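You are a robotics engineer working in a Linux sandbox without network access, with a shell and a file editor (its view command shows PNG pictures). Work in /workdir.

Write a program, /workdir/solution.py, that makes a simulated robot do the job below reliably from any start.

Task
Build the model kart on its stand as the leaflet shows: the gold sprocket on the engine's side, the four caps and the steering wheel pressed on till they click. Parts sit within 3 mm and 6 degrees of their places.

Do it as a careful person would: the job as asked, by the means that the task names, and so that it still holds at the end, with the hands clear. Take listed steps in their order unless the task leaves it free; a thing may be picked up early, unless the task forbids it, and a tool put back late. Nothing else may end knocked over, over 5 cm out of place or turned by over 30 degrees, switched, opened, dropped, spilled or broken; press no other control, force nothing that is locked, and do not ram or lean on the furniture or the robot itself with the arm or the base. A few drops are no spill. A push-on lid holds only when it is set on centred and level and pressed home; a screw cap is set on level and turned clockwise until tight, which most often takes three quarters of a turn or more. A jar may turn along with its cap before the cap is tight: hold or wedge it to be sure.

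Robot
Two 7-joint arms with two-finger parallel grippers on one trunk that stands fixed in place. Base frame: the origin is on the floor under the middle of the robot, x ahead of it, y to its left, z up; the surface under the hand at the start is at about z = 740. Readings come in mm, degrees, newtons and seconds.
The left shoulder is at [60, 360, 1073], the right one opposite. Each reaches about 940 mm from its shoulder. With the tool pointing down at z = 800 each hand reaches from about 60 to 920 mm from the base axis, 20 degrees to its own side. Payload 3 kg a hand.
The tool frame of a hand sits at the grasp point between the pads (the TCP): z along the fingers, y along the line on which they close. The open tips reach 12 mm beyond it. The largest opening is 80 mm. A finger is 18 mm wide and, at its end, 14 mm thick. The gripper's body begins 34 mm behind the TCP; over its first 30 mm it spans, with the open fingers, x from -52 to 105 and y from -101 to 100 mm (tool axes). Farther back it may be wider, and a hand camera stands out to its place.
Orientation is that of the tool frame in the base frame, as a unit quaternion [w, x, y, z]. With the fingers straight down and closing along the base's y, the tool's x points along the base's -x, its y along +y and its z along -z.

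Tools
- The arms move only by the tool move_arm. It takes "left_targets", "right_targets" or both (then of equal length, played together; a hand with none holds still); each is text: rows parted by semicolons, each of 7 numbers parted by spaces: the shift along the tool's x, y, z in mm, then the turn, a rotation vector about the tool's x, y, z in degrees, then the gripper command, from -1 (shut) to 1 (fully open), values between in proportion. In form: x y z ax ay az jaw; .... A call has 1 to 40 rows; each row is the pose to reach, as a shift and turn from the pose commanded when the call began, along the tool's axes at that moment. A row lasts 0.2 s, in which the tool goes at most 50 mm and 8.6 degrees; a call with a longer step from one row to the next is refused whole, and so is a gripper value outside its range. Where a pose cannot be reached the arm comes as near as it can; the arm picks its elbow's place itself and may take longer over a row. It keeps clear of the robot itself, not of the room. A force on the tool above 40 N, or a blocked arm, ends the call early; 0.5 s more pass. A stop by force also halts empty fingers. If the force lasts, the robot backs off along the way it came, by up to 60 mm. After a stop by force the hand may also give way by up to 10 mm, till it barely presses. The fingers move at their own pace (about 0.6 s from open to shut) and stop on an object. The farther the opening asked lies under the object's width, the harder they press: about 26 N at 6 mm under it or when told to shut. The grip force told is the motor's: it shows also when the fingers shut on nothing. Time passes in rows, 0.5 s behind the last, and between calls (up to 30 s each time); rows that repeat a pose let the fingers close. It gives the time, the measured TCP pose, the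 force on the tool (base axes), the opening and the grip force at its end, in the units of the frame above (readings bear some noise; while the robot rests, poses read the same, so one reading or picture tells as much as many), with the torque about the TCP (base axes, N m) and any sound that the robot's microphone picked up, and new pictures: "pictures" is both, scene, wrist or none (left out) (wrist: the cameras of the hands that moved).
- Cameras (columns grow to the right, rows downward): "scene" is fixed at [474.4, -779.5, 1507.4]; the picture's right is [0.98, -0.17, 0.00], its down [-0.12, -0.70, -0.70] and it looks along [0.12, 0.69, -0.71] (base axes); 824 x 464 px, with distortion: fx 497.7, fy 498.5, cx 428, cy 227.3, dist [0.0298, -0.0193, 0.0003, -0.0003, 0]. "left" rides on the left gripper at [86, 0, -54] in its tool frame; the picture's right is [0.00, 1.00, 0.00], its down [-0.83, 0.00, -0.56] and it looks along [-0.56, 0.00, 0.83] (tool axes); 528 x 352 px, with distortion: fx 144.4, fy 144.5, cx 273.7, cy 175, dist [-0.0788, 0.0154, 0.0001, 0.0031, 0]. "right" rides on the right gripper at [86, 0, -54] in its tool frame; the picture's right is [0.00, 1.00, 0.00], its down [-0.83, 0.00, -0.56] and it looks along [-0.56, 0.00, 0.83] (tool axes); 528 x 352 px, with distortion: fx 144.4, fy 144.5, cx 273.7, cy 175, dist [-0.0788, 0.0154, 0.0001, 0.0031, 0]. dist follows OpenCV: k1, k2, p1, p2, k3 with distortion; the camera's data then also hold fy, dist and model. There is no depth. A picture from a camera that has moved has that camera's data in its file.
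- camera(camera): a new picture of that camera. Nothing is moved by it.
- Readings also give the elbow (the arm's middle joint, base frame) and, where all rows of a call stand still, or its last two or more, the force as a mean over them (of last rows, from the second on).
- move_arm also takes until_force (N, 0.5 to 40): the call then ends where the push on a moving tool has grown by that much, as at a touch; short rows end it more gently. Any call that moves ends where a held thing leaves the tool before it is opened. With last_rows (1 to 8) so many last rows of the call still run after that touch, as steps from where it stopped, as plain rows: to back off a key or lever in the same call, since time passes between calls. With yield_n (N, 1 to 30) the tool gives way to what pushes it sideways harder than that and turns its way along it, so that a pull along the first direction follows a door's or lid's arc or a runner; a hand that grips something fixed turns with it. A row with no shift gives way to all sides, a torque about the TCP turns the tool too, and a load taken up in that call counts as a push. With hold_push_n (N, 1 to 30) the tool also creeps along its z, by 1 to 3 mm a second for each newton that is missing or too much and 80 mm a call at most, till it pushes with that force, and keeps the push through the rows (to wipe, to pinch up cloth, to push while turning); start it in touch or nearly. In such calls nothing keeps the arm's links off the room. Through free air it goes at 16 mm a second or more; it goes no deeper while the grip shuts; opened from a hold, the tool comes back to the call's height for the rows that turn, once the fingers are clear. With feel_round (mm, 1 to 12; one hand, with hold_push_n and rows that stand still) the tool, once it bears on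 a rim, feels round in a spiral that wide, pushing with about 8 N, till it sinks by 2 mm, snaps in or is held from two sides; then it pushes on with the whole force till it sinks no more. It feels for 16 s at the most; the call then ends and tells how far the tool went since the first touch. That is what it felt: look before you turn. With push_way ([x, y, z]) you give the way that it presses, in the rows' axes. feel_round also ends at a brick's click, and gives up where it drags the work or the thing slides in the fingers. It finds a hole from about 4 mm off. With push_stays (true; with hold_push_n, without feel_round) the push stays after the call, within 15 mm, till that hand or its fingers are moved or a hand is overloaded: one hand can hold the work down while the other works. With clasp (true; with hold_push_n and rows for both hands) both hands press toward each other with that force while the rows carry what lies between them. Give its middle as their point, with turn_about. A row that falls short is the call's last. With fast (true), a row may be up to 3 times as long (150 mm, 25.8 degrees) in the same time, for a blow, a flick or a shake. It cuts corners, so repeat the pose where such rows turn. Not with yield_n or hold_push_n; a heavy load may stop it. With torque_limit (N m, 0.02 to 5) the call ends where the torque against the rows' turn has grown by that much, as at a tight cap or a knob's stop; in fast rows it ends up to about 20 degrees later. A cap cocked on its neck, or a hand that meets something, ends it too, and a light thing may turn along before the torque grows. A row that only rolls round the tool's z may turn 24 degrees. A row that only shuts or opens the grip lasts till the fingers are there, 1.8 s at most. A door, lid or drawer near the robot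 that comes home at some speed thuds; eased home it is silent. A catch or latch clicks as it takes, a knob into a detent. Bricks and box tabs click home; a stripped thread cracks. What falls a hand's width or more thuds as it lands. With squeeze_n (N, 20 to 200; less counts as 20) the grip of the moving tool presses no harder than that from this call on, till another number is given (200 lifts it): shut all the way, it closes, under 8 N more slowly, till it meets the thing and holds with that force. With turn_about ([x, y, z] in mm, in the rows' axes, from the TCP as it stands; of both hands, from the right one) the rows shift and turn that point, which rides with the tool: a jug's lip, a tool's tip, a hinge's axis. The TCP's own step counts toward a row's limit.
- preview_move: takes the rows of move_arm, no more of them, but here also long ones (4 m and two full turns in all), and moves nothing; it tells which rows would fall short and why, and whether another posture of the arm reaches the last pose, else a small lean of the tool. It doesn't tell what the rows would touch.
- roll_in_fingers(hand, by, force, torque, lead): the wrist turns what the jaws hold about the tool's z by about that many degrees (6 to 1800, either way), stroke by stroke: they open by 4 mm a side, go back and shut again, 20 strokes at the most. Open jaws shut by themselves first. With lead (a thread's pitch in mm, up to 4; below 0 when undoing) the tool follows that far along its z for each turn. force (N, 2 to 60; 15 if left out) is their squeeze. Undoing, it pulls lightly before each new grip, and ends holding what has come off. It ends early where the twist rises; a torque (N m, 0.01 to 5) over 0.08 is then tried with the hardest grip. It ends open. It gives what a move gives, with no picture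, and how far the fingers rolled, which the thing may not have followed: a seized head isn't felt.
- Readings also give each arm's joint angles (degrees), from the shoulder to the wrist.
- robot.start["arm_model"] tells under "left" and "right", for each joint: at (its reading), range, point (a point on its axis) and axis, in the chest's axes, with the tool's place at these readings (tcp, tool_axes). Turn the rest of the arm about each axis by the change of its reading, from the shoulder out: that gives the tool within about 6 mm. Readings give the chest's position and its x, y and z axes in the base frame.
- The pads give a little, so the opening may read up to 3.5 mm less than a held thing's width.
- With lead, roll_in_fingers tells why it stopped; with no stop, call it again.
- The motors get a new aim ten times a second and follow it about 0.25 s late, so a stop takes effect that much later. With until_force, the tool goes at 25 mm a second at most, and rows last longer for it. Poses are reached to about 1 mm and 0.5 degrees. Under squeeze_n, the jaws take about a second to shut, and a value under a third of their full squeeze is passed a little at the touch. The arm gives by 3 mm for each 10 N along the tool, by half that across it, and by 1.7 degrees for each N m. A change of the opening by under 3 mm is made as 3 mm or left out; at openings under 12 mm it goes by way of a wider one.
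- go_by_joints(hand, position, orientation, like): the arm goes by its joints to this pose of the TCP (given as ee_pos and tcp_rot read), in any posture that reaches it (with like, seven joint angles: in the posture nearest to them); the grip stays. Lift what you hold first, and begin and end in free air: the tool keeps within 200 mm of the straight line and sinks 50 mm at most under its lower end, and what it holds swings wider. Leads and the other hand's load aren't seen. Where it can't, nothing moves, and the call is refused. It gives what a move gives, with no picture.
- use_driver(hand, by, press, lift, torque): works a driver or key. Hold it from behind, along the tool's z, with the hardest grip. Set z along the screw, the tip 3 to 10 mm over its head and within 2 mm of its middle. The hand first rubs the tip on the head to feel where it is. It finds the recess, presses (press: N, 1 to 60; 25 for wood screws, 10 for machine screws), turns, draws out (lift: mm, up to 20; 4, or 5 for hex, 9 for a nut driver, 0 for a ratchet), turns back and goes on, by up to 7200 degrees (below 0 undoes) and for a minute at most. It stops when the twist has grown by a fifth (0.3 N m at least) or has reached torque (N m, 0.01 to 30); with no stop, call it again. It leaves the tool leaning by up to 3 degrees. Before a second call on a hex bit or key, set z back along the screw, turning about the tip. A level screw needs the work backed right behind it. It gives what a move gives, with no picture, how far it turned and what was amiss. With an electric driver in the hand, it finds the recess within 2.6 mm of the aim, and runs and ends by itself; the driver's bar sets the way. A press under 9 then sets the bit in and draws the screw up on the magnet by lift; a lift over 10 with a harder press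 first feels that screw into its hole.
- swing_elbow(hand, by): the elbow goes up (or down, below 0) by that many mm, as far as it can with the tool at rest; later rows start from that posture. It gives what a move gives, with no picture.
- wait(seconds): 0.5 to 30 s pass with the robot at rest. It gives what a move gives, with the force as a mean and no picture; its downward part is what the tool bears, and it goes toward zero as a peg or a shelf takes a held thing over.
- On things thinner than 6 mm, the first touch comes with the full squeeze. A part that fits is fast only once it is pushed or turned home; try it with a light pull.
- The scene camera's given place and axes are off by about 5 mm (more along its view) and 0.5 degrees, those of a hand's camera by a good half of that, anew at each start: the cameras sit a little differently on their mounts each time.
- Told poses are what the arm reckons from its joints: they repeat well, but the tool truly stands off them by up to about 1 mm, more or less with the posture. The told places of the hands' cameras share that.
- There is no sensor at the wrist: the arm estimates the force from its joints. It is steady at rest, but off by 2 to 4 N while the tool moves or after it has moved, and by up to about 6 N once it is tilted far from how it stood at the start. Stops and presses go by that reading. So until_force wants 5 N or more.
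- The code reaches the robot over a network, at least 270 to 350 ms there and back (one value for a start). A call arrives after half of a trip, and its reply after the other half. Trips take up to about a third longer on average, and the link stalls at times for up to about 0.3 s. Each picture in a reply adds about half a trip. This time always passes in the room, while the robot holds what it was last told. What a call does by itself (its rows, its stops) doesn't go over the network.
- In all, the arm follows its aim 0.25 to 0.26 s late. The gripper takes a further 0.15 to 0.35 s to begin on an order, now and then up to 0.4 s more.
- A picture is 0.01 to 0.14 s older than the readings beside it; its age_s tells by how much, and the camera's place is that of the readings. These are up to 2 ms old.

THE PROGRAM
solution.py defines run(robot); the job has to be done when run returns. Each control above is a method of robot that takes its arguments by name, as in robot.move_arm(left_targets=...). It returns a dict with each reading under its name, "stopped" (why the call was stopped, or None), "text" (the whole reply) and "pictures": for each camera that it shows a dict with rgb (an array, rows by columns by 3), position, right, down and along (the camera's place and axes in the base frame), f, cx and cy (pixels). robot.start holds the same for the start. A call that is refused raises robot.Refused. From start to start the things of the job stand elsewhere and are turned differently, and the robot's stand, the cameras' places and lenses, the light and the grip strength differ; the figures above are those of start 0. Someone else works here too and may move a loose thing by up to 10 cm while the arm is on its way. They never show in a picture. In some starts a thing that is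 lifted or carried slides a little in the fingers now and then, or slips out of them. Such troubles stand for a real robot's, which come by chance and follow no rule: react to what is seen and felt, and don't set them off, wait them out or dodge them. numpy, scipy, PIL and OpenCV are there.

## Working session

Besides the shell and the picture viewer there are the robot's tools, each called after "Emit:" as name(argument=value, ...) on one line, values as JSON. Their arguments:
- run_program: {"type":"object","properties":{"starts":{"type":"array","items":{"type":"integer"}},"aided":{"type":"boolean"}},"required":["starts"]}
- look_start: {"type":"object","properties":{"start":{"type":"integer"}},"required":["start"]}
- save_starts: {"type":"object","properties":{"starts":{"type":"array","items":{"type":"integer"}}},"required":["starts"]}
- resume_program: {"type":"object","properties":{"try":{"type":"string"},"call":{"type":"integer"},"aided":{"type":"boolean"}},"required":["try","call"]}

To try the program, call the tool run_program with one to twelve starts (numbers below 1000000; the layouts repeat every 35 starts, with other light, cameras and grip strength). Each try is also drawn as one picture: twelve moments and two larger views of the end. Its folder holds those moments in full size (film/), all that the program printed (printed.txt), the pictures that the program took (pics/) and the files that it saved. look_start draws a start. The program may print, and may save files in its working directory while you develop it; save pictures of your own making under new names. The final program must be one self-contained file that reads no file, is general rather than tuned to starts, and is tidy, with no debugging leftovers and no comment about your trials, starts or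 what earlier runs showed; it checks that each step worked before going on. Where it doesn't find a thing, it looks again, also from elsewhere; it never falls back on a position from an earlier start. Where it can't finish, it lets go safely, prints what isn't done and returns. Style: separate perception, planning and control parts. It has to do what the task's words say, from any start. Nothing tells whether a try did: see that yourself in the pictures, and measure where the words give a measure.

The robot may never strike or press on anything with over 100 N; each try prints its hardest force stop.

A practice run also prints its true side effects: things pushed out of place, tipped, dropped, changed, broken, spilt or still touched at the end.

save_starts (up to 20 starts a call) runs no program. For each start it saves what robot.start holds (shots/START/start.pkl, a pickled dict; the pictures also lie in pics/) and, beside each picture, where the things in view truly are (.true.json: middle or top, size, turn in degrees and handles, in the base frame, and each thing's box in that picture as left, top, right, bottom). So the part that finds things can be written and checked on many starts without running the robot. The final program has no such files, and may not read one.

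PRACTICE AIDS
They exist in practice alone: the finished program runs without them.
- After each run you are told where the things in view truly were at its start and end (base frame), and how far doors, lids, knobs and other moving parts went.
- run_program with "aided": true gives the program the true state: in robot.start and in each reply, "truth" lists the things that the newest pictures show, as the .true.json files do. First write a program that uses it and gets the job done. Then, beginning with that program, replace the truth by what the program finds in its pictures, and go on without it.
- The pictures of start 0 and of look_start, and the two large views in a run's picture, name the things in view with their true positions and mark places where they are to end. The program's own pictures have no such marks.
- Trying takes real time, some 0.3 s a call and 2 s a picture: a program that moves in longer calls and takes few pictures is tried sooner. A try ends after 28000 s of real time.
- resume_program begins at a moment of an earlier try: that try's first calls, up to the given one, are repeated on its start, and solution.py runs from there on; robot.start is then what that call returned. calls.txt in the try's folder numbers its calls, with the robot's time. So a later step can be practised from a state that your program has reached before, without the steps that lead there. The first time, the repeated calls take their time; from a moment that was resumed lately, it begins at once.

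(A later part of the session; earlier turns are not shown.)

```bash
cd /workdir; cat src/88_handler.py src/90_builder.py
```

```text
# ======================================================================================
# Control: handling one part
# ======================================================================================

SEATED, FEELING_REACH, FEELING_FORCE, FINGER_TIP = 3.8, 4, 8, 12.0
HELD_PRESSES, TIP_PRESSES = (20, 25), (20, 30)


class Handler:
    """Takes, carries and leaves one part at a time. While it holds one, hand, kind and in_hand tell how."""

    def __init__(self, scout):
        self.scout, self.pilot, self.arms, self.world = scout, scout.pilot, scout.arms, scout.world
        self.hand = self.kind = self.in_hand = None

    @property
    def pose(self):
        """Where the held part is."""
        return self.arms.pose(self.hand) @ self.in_hand

    @property
    def hold(self):
        return Hold(self.kind, self.in_hand, self.arms.opening(self.hand))

    @property
    def load(self):
        return np.zeros((0, 3)) if self.hand is None else carry(self.in_hand, probes_of(self.kind.shape, 8.0))

    def _above(self, tool, opening, least=25.0):
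        """The pose above a tool pose that is clear of everything."""
        probes = np.vstack([hand_probes(opening), self.load])
        return shift(z=max(least, self.pilot.planner().room.lift(carry(tool, probes)))) @ tool

    def _tool_for(self, pose, height=0.0):
        """The tool pose that holds the part at some height above a pose."""
        return shift(z=height) @ pose @ inverse(self.in_hand)

    def _bring_over(self, stop):
        return self.pilot.go(self.hand, self._above(self._tool_for(stop.pose), stop.opening), self.load)

    def _look_at_hold(self):
        view = self.scout.view(self.hand)
        self.in_hand = place_in_hand(self.kind, self.in_hand, view)
        return view

    def _let_go(self, opening):
        """Opens the hand and draws it up; tells which hand that was."""
        hand, self.hand = self.hand, None
        self.arms.set_opening(hand, opening)
        self.arms.glide(hand, shift(z=25) @ self.arms.pose(hand), step=7)
        return hand

    def pick(self, part, plan, views):
        """Takes the part and lifts it; tells whether that worked."""
        arms, stop, hand = self.arms, plan.pick, plan.pick.hand
        arms.asked[hand] = stop.opening
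        above = self._above(stop.tool, stop.opening)
        if not self.pilot.go(hand, above):
            return False
        pose = self.world.confirm(part, stop.pose, views, self.scout.view(hand))
        if pose is None:
            return False
        tool = pose @ inverse(stop.pose) @ stop.tool
        reached = arms.creep(hand, tool)
        if reached and not arms.is_at(hand, tool, 0.9):
            arms.creep(hand, tool)
        note("reach", reached, tell(inverse(tool) @ arms.pose(hand)))  #dev
        if reached and arms.grip(hand, plan.width):
            note("grip", arms.opening(hand), plan.width)  #dev
            self.world.loose.remove(part)
            self.hand, self.kind = hand, part.kind
            self.in_hand = part.kind.as_gripped(inverse(arms.pose(hand)) @ pose, arms.opening(hand))
            self.in_hand[1, 3] += (inverse(tool) @ pose - inverse(arms.pose(hand)) @ pose)[1, 3]
            if arms.creep(hand, shift(z=16) @ tool, force=2 * TOUCH):
                arms.glide(hand, self._above(tool, stop.opening, 40), rest=1)
                self._look_at_hold()
                return True
            self.world.loose.append(part)
            self.hand = None
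        note("pick failed", arms.opening(hand), plan.width)  #dev
        arms.set_opening(hand, stop.opening)
        arms.glide(hand, above, step=10)
        return False

    def stop_for(self, stop):
        """The planned stop, or a new one if the part doesn't sit in the hand as planned; None if there is none."""
        distance, angle = gap_between(self._tool_for(stop.pose), stop.tool)
        if distance < 3 and angle < 6:
            return stop
        note("replanning", distance, angle)  #dev
        return self.pilot.planner().release(self.hand, self.hold, stop.pose)

    def set_down(self, stop):
        """Leaves the part on the mat."""
        if self._bring_over(stop):
            self.arms.creep(self.hand, self._tool_for(stop.pose, 4))
            self.arms.creep(self.hand, self._tool_for(stop.pose, -2), step=1)
            self.world.loose.append(Sighting(self.kind, self.pose, 0))
            self._let_go(stop.opening)

    def lay_aside(self):
        """Leaves the part on any free spot, upright if that can be."""
        for stop in self.pilot.planner().ways_down(self.hand, self.hold):
            self.set_down(stop)
            if self.hand is None:
                return
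        raise Trouble(f"there is no place to put the {self.kind.name} down")

    def hand_over(self, plan):
        """Passes the part to the other hand in the air."""
        arms, giver, taker = self.arms, plan.put, plan.onward.pick
        if not self.pilot.go(giver.hand, self._tool_for(giver.pose), self.load):
            return
        self._look_at_hold()
        tool = self.pose @ inverse(taker.pose) @ taker.tool
        arms.asked[taker.hand] = taker.opening
        leaving = taker
        try:
            if (self.pilot.go(taker.hand, tool @ shift(z=-60), alone=False) and arms.creep(taker.hand, tool)
                    and arms.grip(taker.hand, plan.onward.width)):
                self.hand, self.in_hand, leaving = taker.hand, inverse(tool) @ self.pose, giver
        finally:
            note("hand over", leaving is giver, arms.opening(taker.hand), plan.onward.width, tell(inverse(tool) @ arms.pose(taker.hand)))  #dev
            arms.set_opening(leaving.hand, leaving.opening)
            arms.glide(leaving.hand, arms.pose(leaving.hand) @ shift(z=-70), step=14)
            self.pilot.park(leaving.hand)
        self._look_at_hold()

    def insert(self, stop):
        """Puts the part on its pegs and lets go; tells whether it is home. If it won't go on, it stays in the hand."""
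        arms, kind, clicks = self.arms, self.kind, self.arms.clicks
        spot = inverse(self.world.chassis) @ stop.pose
        if not self._bring_over(stop):
            return False
        for _ in range(3):
            goal = self._aim(spot)
            if self._lower(goal):
                break
        else:
            arms.creep(self.hand, self._above(arms.pose(self.hand), stop.opening), force=2 * TOUCH)
            return False
        if kind.clicks:
            self._press(self.hand, HELD_PRESSES, clicks)
        hand, left = self._let_go(stop.opening), Sighting(kind, goal, 0)
        self.world.loose.append(left)
        if kind.clicks:
            if arms.clicks == clicks:
                self._press_with_tips(hand, kind, goal, clicks)
            found = None if arms.clicks > clicks else left
        else:
            found = self.scout.doubt(kind, goal, [self.scout.view(hand)], left)
        self.world.loose.remove(left)
        self.world.loose += [] if found is None else [found]
        return found is None

    def _aim(self, spot):
        """Holds the part just over its pegs; gives its goal as it shows from there."""
        goal = self.world.chassis @ spot
        for _ in range(3):
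            self.arms.creep(self.hand, self._tool_for(goal, self.kind.depth + 4), force=1.5 * TOUCH)
            view = self._look_at_hold()
            goal = self.world.follow_chassis([view], [(self.kind.shape, self.pose)]) @ spot
            note("aim", tell(inverse(goal) @ self.pose))  #dev
            if np.linalg.norm((self.pose - goal)[:2, 3]) < 2.5:
                break
        return goal

    def _lower(self, goal):
        """Brings the part down, feeling for the pegs if it comes to rest on them; tells whether it went on."""
        arms, hand = self.arms, self.hand
        ready = self._tool_for(goal, self.kind.depth + 2)
        if arms.creep(hand, ready) and not arms.is_at(hand, ready, 0.8):
            arms.creep(hand, ready)
        arms.creep(hand, self._tool_for(goal, -4), step=1)
        for _ in range(2):
            height = (self.pose - goal)[2, 3]
            note("down", np.round((self.pose - goal)[:3, 3] @ self.world.chassis[:3, :3], 1))  #dev
            if height < SEATED:
                return True
            arms.push_down(hand, FEELING_FORCE, 3, feel_round=FEELING_REACH)
            arms.creep(hand, shift(z=-4 - (self.pose - goal)[2, 3]) @ arms.pose(hand), step=1)
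            if (self.pose - goal)[2, 3] > height - 1.5:
                break
        note("down", np.round((self.pose - goal)[:3, 3] @ self.world.chassis[:3, :3], 1))  #dev
        return (self.pose - goal)[2, 3] < SEATED

    def _press(self, hand, forces, clicks):
        """Pushes down ever harder till there is a new click, and eases off."""
        for force in forces:
            if self.arms.clicks == clicks:
                self.arms.push_down(hand, force, 12)
        self.arms.push_down(hand, 4, 5)

    def _press_with_tips(self, hand, kind, goal, clicks):
        arms = self.arms
        top = [*goal[:2, 3], tops(kind.shape, goal, goal[None, :2, 3])[0]]
        tool = frame(top, arms.pose(hand)[:3, :3]) @ shift(z=-FINGER_TIP)
        arms.glide(hand, shift(z=20) @ arms.pose(hand), step=10)
        arms.set_opening(hand, 0)
        arms.creep(hand, shift(z=12) @ tool)
        arms.creep(hand, shift(z=-4) @ tool, step=1)
        if (arms.pose(hand) - tool)[2, 3] < SEATED + 2:
            self._press(hand, TIP_PRESSES, clicks)
        arms.glide(hand, shift(z=30) @ tool, step=7)

    def after_slip(self):
        """Puts down what is still in the fingers, or notes where the part fell."""
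        if self.arms.opening(self.hand) > 2:
            self.arms.creep(self.hand, shift(z=40) @ self.arms.pose(self.hand), force=2 * TOUCH)
        if self.arms.opening(self.hand) > 2:
            self.lay_aside()
        else:
            self.world.loose.append(self.world.fallen(self.kind, self.pose))
            self.arms.glide(self.hand, shift(z=50) @ self.arms.pose(self.hand), step=15)
            self.hand = None


# ======================================================================================
# Control: building
# ======================================================================================

ATTEMPTS, ROUNDS = 10, 3


class Builder:
    """Fits the parts in the leaflet's order; one that won't go is tried again after the others."""

    def __init__(self, robot):
        self.world, self.arms = World(), Arms(robot)
        self.pilot = Pilot(self.arms, self.world)
        self.scout = Scout(self.pilot)
        self.handler = Handler(self.scout)

    def build(self):
        self.scout.first_survey()
        for _ in range(ROUNDS):
            for kind, place in self.world.open_places():
                if not any(other is kind.sits_on for other, _ in self.world.open_places()):
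                    self.fit(kind, place)
            self.scout.check_kart()
            if not self.world.open_places():
                return

    def fit(self, kind, place):
        shunned = []
        for _ in range(ATTEMPTS):
            choice = self.choose(kind, place)
            if choice is None:
                return
            try:
                if self.attempt(*choice, place, shunned):
                    self.world.fitted.append((kind, place))
                    checkpoint(self)  #dev
                    return
                if self.handler.hand is not None:
                    self.handler.lay_aside()
            except Slip:
                note("SLIP")  #dev
                self.handler.after_slip()

    def choose(self, kind, place):
        """The loose part of this kind that is easiest to bring to the place, and a carry for that; or None."""
        for offset in ((0, 0, 0), (-60, 55, 0), None):
            parts = [part for part in self.world.loose if part.kind is kind]
            if parts:
                plans = [(part, self.pilot.planner(part).direct(part.pose, self.world.chassis @ place)) for part in parts]
                return min(plans, key=lambda pair: np.inf if pair[1] is None else pair[1].cost)
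            if offset is not None:
                self.scout.survey(offset)
        return None

    def attempt(self, part, guess, place, shunned):
        """Looks at the part and makes its next carry; tells whether it is fitted then."""
        views = self.scout.examine(part, guess and guess.pick)
        plan = None if views is None else self.pilot.planner(part, shunned).next_carry(self.world.chassis @ place)
        note("plan", part.kind.name, plan and (plan.pick.hand, plan.final, plan.onward is not None, round(plan.cost, 1), plan.width, plan.pick.opening, plan.put.opening, tell(plan.pick.tool), tell(inverse(plan.put.pose) @ plan.put.tool)))  #dev
        if plan is None:
            return False
        if not self.handler.pick(part, plan, views):
            shunned.append(plan.pick.tool)
        elif plan.onward is not None:
            self.handler.hand_over(plan)
        elif (stop := self.handler.stop_for(plan.put)) is not None:
            if not plan.final:
                self.handler.set_down(stop)
            elif self.handler.insert(stop):
                return True
            else:
                shunned.append(stop.tool)
        return False

    def withdraw(self):
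        """Puts down what is still held and takes the hands away."""
        if self.handler.hand is not None:
            with contextlib.suppress(Trouble, Slip):
                self.handler.lay_aside()
        for hand in list(self.pilot.out):
            with contextlib.suppress(Slip):
                self.pilot.park(hand)


def run(robot):
    builder = Builder(robot)
    try:
        builder.build()
    except (Trouble, robot.Refused) as trouble:
        print("Stopped:", trouble)
    builder.withdraw()
    left = [kind.name for kind, _ in builder.world.open_places()]
    print("Not fitted: " + ", ".join(left) if left else "The kart is built.")
```

```bash
cd /workdir; cat src/80_arms.py src/85_scout.py src/50_world.py
```

```text
# ======================================================================================
# Control: the arms
# ======================================================================================

TOUCH = 7.0


class Slip(Exception):
    """What a hand held has left its fingers or turned in them."""


class Arms:
    """Moves the hands and keeps the newest readings."""

    def __init__(self, robot):
        self.robot = robot
        self.biases = dict.fromkeys(HANDS, np.zeros(3))
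        self._read(robot.start)
        self.pairs = {hand: [(self.pose(hand), camera_pose(robot.start["pictures"][hand]))] for hand in HANDS}
        self.mounts = {hand: mount_of(self.pairs[hand])[0] for hand in HANDS}
        self.kinematics = {hand: Kinematics(robot.start, hand) for hand in HANDS}
        self.asked = dict.fromkeys(HANDS, FULL_OPENING)
        self.held_widths = {}
        self.clicks = 0

    def _read(self, reply):
        self.reply = reply
        self.poses = {hand: shift(*self.biases[hand]) @ self._told_pose(hand) for hand in HANDS}

    def _told_pose(self, hand):
        w, x, y, z = self.reply[hand + "_tcp_rot"]
        return frame(self.reply[hand + "_ee_pos"], Rotation.from_quat([x, y, z, w]).as_matrix())

    def _moved(self, hand, reply):
        self._read(reply)
        self.clicks += any(sound in reply.get("heard", "") for sound in ("snap", "click"))
        if hand in self.held_widths and abs(self.opening(hand) - self.held_widths[hand]) > 3:
            del self.held_widths[hand]
            raise Slip
        return not reply["stopped"]

    def align(self):
        """Brings the hands' readings into line with the told places of their cameras."""
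        for hand in HANDS:
            self.mounts[hand], self.biases[hand] = mount_of(self.pairs[hand])
        self._read(self.reply)

    def pose(self, hand):
        return self.poses[hand]

    def opening(self, hand):
        return self.reply[hand + "_grip_width"]

    def joints(self, hand):
        return np.array(self.reply[hand + "_joint angles"])

    def is_at(self, hand, goal, slack=3.0):
        distance, angle = gap_between(self.pose(hand), goal)
        return distance < slack and angle < 0.7 * slack

    def _rows(self, hand, steps, **options):
        jaw = 2 * self.asked[hand] / FULL_OPENING - 1
        rows = np.c_[steps[:, :3, 3], rotvec(steps), np.full(len(steps), jaw)]
        text = "; ".join(" ".join(f"{value:.3f}" for value in row) for row in rows)
        return self._moved(hand, self.robot.move_arm(**{hand + "_targets": text}, **options))

    def glide(self, hand, *goals, step=42.0, swing=7.5, rest=0, **options):
        """Goes in straight lines through the goals and rests for some rows; tells whether nothing stopped it."""
        poses = np.array(in_steps([self.pose(hand), *goals], step, swing) + [goals[-1]] * rest)
        return all(self._rows(hand, inverse(self.pose(hand)) @ poses[first:first + 40], **options)
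                   for first in range(0, len(poses), 40))

    def creep(self, hand, goal, step=4.0, force=TOUCH):
        """Goes slowly and stops at a touch; tells whether it got to the goal."""
        self.glide(hand, goal, step=step, swing=3, rest=1, until_force=force)
        return self.is_at(hand, goal, 2)

    def set_opening(self, hand, opening):
        self.held_widths.pop(hand, None)
        self.asked[hand] = opening
        self._rows(hand, np.eye(4)[None])

    def grip(self, hand, width):
        """Shuts the fingers; tells whether they hold something of that width."""
        self.set_opening(hand, 0)
        if -3 < self.opening(hand) - width < 2.5:
            self.held_widths[hand] = self.opening(hand)
        return hand in self.held_widths

    def push_down(self, hand, force, rows, **options):
        down = (self.pose(hand)[:3, :3].T @ -UP).tolist()
        self._rows(hand, np.array([np.eye(4)] * rows), hold_push_n=force, push_way=down, **options)

    def go_by_joints(self, hand, goal):
        x, y, z, w = Rotation.from_matrix(goal[:3, :3]).as_quat()
        like = self.kinematics[hand].solve([goal])[0][0]
        try:
            self._moved(hand, self.robot.go_by_joints(hand=hand, position=goal[:3, 3].tolist(),
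                                                      orientation=[w, x, y, z], like=like.tolist()))
        except self.robot.Refused:
            return False
        return self.is_at(hand, goal, 5)

    def shoot(self, hand):
        """A picture from a hand's camera, and the opening of its fingers."""
        picture = self.robot.camera(camera=hand)["pictures"][hand]
        self.pairs[hand].append((self._told_pose(hand), camera_pose(picture)))
        note("      settle", tell(inverse(self.poses[hand]) @ camera_pose(picture) @ inverse(self.mounts[hand])), picture["age_s"])  #dev
        self.poses[hand] = camera_pose(picture) @ inverse(self.mounts[hand])
        return picture, self.opening(hand)


class Pilot:
    """Takes the hands through free air; the one that isn't working is parked."""

    def __init__(self, arms, world):
        self.arms, self.world = arms, world
        self.out = set(HANDS)

    def planner(self, part=None, shunned=()):
        return Planner(self.world, self.arms.kinematics, part, shunned)

    def park(self, hand):
        """Takes an empty hand out of the way; it opens only once it is there."""
        if not self._follow(hand, parking(hand), hand_probes(self.arms.opening(hand))):
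            self._unwind(hand, parking(hand), hand_probes(self.arms.opening(hand)))
        self.out.discard(hand)

    def go(self, hand, goal, load=np.zeros((0, 3)), alone=True):
        """Brings the hand, with the points of its load, to the goal; tells whether it got there."""
        for other in self.out - {hand} if alone else ():
            self.park(other)
        self.out.add(hand)
        probes = np.vstack([hand_probes(self.arms.opening(hand)), finger_probes(np.array(self.arms.asked[hand])), load])
        return self._follow(hand, goal, probes) or (self._unwind(hand, goal, probes) and self._follow(hand, goal, probes))

    def _follow(self, hand, goal, probes):
        arms = self.arms
        room = self.planner().room if self.world.chassis is not None else None
        arms.glide(hand, *route(arms.kinematics[hand], room, arms.pose(hand), arms.joints(hand), goal, probes), rest=1)
        return arms.is_at(hand, goal, 5)

    def _unwind(self, hand, goal, probes):
        """Goes up into free air, and there by its joints into a posture that suits the goal."""
        note("go failed", hand, gap_between(self.arms.pose(hand), goal), self.arms.joints(hand))  #dev
        spot = parking(hand)[:3, 3] * [1, 0.8, 1]
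        self.arms.glide(hand, shift(z=40) @ self.arms.pose(hand))
        self._follow(hand, frame(spot, self.arms.pose(hand)[:3, :3]), probes)
        return self.arms.go_by_joints(hand, frame(spot, goal[:3, :3]))


# ======================================================================================
# Control: looking
# ======================================================================================

class Trouble(Exception):
    """The job can't go on."""


class Scout:
    """Takes the cameras to where they are needed and keeps the world up to date."""

    def __init__(self, pilot):
        self.pilot, self.arms, self.world = pilot, pilot.arms, pilot.world

    def view(self, hand):
        return View(self.world.cameras[hand], *self.arms.shoot(hand))

    def _sweep(self, middle):
        shots = {}
        for hand in HANDS:
            self.arms.asked[hand] = FULL_OPENING
            tools = survey_tools(self.arms.kinematics[hand], hand, middle)
            shots[hand] = [self.arms.shoot(hand) for tool in tools if self.pilot.go(hand, tool)]
        return shots

    def first_survey(self):
        """Finds the chassis, the leaflet and the parts."""
        pictures = list(self.arms.robot.start["pictures"].values())
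        for attempt in range(3):
            middle = mat_middle(pictures)
            if middle is not None:
                shots = self._sweep(middle)
                self.arms.align()
                views = self.world.set_up(shots, middle, self.arms.mounts)
                if views is not None:
                    self.world.take_stock(views)
                    return
                pictures = [picture for taken in shots.values() for picture, _ in taken]
            else:
                for hand in HANDS:
                    self.pilot.go(hand, shift(500, (150 + 150 * attempt) * SIDE[hand], 1150) @ DOWN)
                    pictures.append(self.arms.shoot(hand)[0])
        raise Trouble("the chassis wasn't found")

    def survey(self, offset=(0, 0, 0)):
        """Looks at the whole table anew."""
        shots = self._sweep(self.world.chassis[:3, 3] + offset)
        self.world.loose = []
        self.world.take_stock([View(self.world.cameras[hand], *shot) for hand in HANDS for shot in shots[hand]])

    def look_at(self, point, **wishes):
        """Two close views of a point."""
        hand, tools = close_tools(self.pilot.planner(), point, **wishes)
        if hand is not None:
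            self.arms.asked[hand] = FULL_OPENING
            tools.sort(key=lambda tool: gap_between(tool, self.arms.pose(hand))[0])
        return [self.view(hand) for tool in tools if self.pilot.go(hand, tool)]

    def examine(self, part, liked=None):
        """Looks closely at a loose part and notes how it lies; gives the views, or None if it is gone.

        liked: the stop at which it will likely be taken.
        """
        world, views = self.world, []
        for _ in range(2):
            views += self.look_at(part.centre, liked=liked, unlike=part.seen_from, away=70 if part.score else 110)
            part.seen_from = views[-1].tool if views else None
            found = world.search(part, views, 30)
            if found is None or found.score < GOOD_SCORE:
                rivals = [found, world.search(part, views, 130), world.search_on_top(part, views, 100)]
                found = max(filter(None, rivals), key=lambda rival: rival.score, default=None)
            note("examine", part.kind.name, found and (round(found.score, 2), np.round(part.kind.gap(found.pose, part.pose), 1), show(found)))  #dev
            if found is not None:
                moved = np.linalg.norm(found.centre - part.centre) > 25
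                part.pose, part.score = found.pose, found.score
                if moved:
                    views, part.seen_from = [], None
                elif found.score > GOOD_SCORE and found.upright:
                    break
        if found is None:
            world.loose.remove(part)
            return None
        return views

    def check_kart(self):
        """Looks the kart over; a part that is no longer at its place counts as loose again."""
        world, views = self.world, []
        for ahead in (70, -70):
            views += self.look_at(carry(world.chassis, [ahead, 0, 25]), unlike=views[-1].tool if views else None, away=90)
        chassis = world.follow_chassis(views) if views else None
        for kind, place in list(world.fitted) if views else ():
            fast = kind.clicks or any(other.sits_on is kind for other, _ in world.fitted)
            if not fast and (found := self.doubt(kind, chassis @ place, views, place)):
                world.fitted = [(other, taken) for other, taken in world.fitted if taken is not place]
                world.loose.append(found)

    def doubt(self, kind, goal, views, entry):
        """How a part lies if neither these views nor closer ones show it at its goal; else None.

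        entry: the sighting or place under which the world knows the part.
        """
        found = self.world.inspect(kind, goal, views, entry)
        if not found.is_at(goal) and (views := self.look_at(carry(goal, kind.shape.centre))):
            found = self.world.inspect(kind, goal, views, entry)
        return None if found.is_at(goal) else found


# ======================================================================================
# Perception: what lies where
# ======================================================================================

SURE_SCORE, GOOD_SCORE = 0.7, 1.05


def find_leaflet(gallery, ground):
    """The pose of the leaflet behind the board, or None."""
    face = [(0.51 * z, y, z) for z in (8, 25, 45) for y in np.linspace(-203, 203, 9)]
    beside = [(-8, y, 0) for y in np.linspace(-200, 200, 9)] + [(0.51 * z, y, z) for z in (8, 25, 45) for y in (-220, 220)]
    signs = np.r_[np.ones(len(face)) / len(face), -np.ones(len(beside)) / len(beside)]
    best = np.array([*ground.pose[:2, 3] + [BOARD_HALF[1] + 70, 0], 0.0])
    for reach, counts in (((70, 360, 12), (15, 37, 7)), ((10, 20, 4), (9, 9, 9))):
        tried = best + list(itertools.product(*map(np.linspace, -np.array(reach), reach, counts)))
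        poses = turns_about(np.outer(tried[:, 2], UP), shifts=np.c_[tried[:, :2], np.full(len(tried), ground.table)])
        points = carry(poses, face + beside).reshape(-1, 3)
        scores = gallery.votes_at(points, gallery.nearest(points, 3), PAPER).reshape(len(poses), -1) @ signs
        best = tried[np.argmax(scores)]
    return poses[np.argmax(scores)] if scores.max() > 0.3 else None


def place_in_hand(kind, in_hand, view):
    """How a part sits in the fingers, as a view shows it; it may have slid or pivoted since."""
    tool = view.tool
    pose, pad = tool @ in_hand, carry(tool, PAD_MIDDLE * UP)
    across = unit(np.cross(tool[:3, 1], UP))
    axes = np.c_[across, tool[:3, 1], np.cross(across, tool[:3, 1])]
    moves = [np.eye(4), *(shift(*slide * axes[:, 2]) for slide in (-8, -4, 4)),
             *turns_about(np.outer((-12, 12), axes[:, 1]), pad)]
    priors = [Prior(move @ pose, (0.6, 0.3, 1.2, 0.7, 3, 0.7), axes) for move in moves]
    found = likeliest(kind, priors, [view], reaches=(3, 2, 1.5), point=carry(inverse(pose), pad))
    note("in hand", tell(inverse(tool) @ found.pose @ inverse(in_hand)), round(found.score, 2), show(found))  #dev
    return inverse(tool) @ found.pose


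class World:
    """The chassis, the things round it, and the parts that are still loose or already fitted."""

    def __init__(self):
        self.cameras = {}
        self.chassis = self.ground = self.leaflet = None
        self.loose, self.fitted = [], []

    def bodies(self, without=None):
        fixed = [(CHASSIS.shape, self.chassis), (HOLDERS, self.ground.pose)]
        fixed += [(LEAFLET.shape, self.leaflet)] if self.leaflet is not None else []
        return (fixed + [(kind.shape, self.chassis @ place) for kind, place in self.fitted if place is not without]
                + [part.body for part in self.loose if part is not without])

    def gallery(self, views, without=None, see_through=False):
        return Gallery(views, [body for body in self.bodies(without) if body[0] is not HOLDERS], see_through)

    def set_up(self, shots, middle, mounts):
        """Calibrates the cameras and finds the chassis and the leaflet; gives the views, or None."""
        views = {}
        for hand, taken in shots.items():
            self.cameras[hand] = camera = Camera([picture for picture, _ in taken], mounts[hand])
            views[hand] = [View(camera, picture, opening) for picture, opening in taken]
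            calibrate(views[hand])
        every = [view for group in views.values() for view in group]
        level = Ground(shift(*middle + DECK_OVER_MAT * UP))
        cells = ground_cells(level, middle[:2], (150, 150), 6)
        found = Search(Gallery(every), level, CHASSIS, upright=True).best(cells)
        if found is None or found.score < SURE_SCORE:
            return None
        for group in views.values():
            calibrate(group, found.pose)
        near = sorted(every, key=lambda view: np.linalg.norm(view.eye - found.centre))[:10]
        self.chassis = Fit(CHASSIS.shape, Prior(found.pose, (2, 2, 2, 1, 1, 1)), near, reaches=(2, 1.5), most=400).pose
        self.ground = Ground(self.chassis)
        self.leaflet = find_leaflet(Gallery(every), self.ground)
        return every

    def missing(self, kind):
        return sum(other is kind for other, _ in self.open_places()) - sum(part.kind is kind for part in self.loose)

    def take_stock(self, views):
        """Looks all over the table, and then on the kart, for the parts that are not accounted for."""
        gallery = self.gallery(views)
        cells = ground_cells(self.ground, self.ground.pose[:2, 3], (330, 640))
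        for kind in SEARCH_ORDER:
            for _ in range(self.missing(kind)):
                found = Search(gallery, self.ground, kind).best(cells)
                if found is not None and found.score > SURE_SCORE:
                    self.loose.append(found)
                    gallery.claim(*found.body)
        for kind in SEARCH_ORDER:
            if self.missing(kind):
                near = sorted(views, key=lambda view: np.linalg.norm(view.eye - self.chassis[:3, 3]))[:10]
                found = self.search_on_top(Sighting(kind, self.chassis, 0), near, 150)
                self.loose += [] if found is None else [found]

    def search(self, part, views, reach):
        """Looks for a loose part round the spot where it was last seen; None if it isn't there."""
        if not views:
            return None
        centre = part.kind.shape.centre
        flips = turns_about([angle * axis for axis in np.eye(3) for angle in (90, 180, 270)], centre)
        cells = ground_cells(self.ground, part.centre[:2], (reach + 0.5 * part.kind.shape.radius,) * 2, 3.0)
        found = Search(self.gallery(views, part), self.ground, part.kind).best(cells, [part.pose, *(part.pose @ flips)])
        return found if found is not None and found.score > SURE_SCORE else None

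    def confirm(self, part, pose, views, last):
        """The part's pose with the help of one more view; None if that shows it no longer there."""
        shape = part.kind.shape
        others = nearby(self.bodies(part), part.centre, shape.radius + 80)
        alone = Fit(shape, Prior(pose, (1, 1, 1, 2, 2, 2)), [last], others)
        flat = abs(pose[2, :3] @ looks_of(part.kind).rests[:, 2, :3].T).max() > 0.9999
        fit = Fit(shape, Prior(pose, (1, 1, 0.5, 0.2, 0.2, 2) if flat else (1, 1, 1, 2, 2, 2)), [*views, last], others, (2, 1.5), most=300)
        note("confirm", tell(inverse(pose) @ alone.pose), round(alone.agreement, 2), tell(inverse(pose) @ fit.pose), round(fit.agreement, 2), show(Sighting(part.kind, fit.pose, 0)))  #dev
        return fit.pose if alone.agreement > 0.5 * fit.agreement and gap_between(alone.pose, pose, shape.centre)[0] < 3 else None

    def follow_chassis(self, views, others=()):
        """The chassis as these views show it; if it has moved, so has all that lies on its board."""
        others = [*others, *((kind.shape, self.chassis @ place) for kind, place in self.fitted)]
        fit = Fit(CHASSIS.shape, Prior(self.chassis, (2, 2, 0.8, 0.25, 0.25, 0.6)), views, others, (6, 4, 2.5, 1.5), most=1200)
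        note("chassis", tell(inverse(self.chassis) @ fit.pose), round(fit.agreement, 2), round(fit.length))  #dev
        if gap_between(fit.pose, self.chassis)[0] > 2.5 and fit.agreement > 0.4:
            slid = shift(z=self.chassis[2, 3] - fit.pose[2, 3]) @ Ground(fit.pose).pose @ inverse(Ground(self.chassis).pose)
            for part in self.loose:
                if self.ground.beyond_edge(part.centre) < 0:
                    part.pose = slid @ part.pose
            self.chassis = slid @ self.chassis
            self.ground = Ground(self.chassis)
        return fit.pose

    def open_places(self):
        """The kinds and places that are still to be filled, in their order."""
        return [(kind, place) for kind in BUILD_ORDER for place in kind.places
                if not any(place is taken for _, taken in self.fitted)]

    def search_on_top(self, part, views, reach):
        """Looks for a part that may lie on the kart or on other things."""
        if not views:
            return None
        terrain = Terrain(self.ground, self.bodies(part), part.centre, (reach + 120,) * 2, 2.0, (0,))
        cells = ground_cells(terrain, part.centre[:2], (reach + 0.5 * part.kind.shape.radius,) * 2, 3.0)
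        found = Search(self.gallery(views, part, True), terrain, part.kind).best(cells, [part.pose])
        return found if found is not None and found.score > SURE_SCORE else None

    def fallen(self, kind, pose):
        """A guess at how a part lies that fell from a pose."""
        corners = carry(pose, kind.shape.corners)
        return Sighting(kind, shift(z=-self.ground.clearance(corners).min()) @ pose, 0)

    def inspect(self, kind, goal, views, without):
        """How a part sits that was left at its goal: on its pegs, or hanging on top of one or both."""
        others = nearby(self.bodies(without), goal[:3, 3], kind.shape.radius + 80)
        cocked = turns_about(np.vstack([np.eye(3)[:2], -np.eye(3)[:2]]) * 220 / (kind.shape.radius - 5), goal[:3, 3], 4 * UP)
        starts = [goal, shift(z=kind.depth) @ goal, *(cocked @ goal if kind.shape.radius > 20 else ())]
        found = likeliest(kind, [Prior(start, (0.7, 0.7, 2, 4, 4, 3)) for start in starts], views, others,
                          point=np.zeros(3))
        note("inspect", kind.name, len(views), tell(inverse(goal) @ found.pose), round(found.score, 2), found.is_at(goal), show(found))  #dev
        return found
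```

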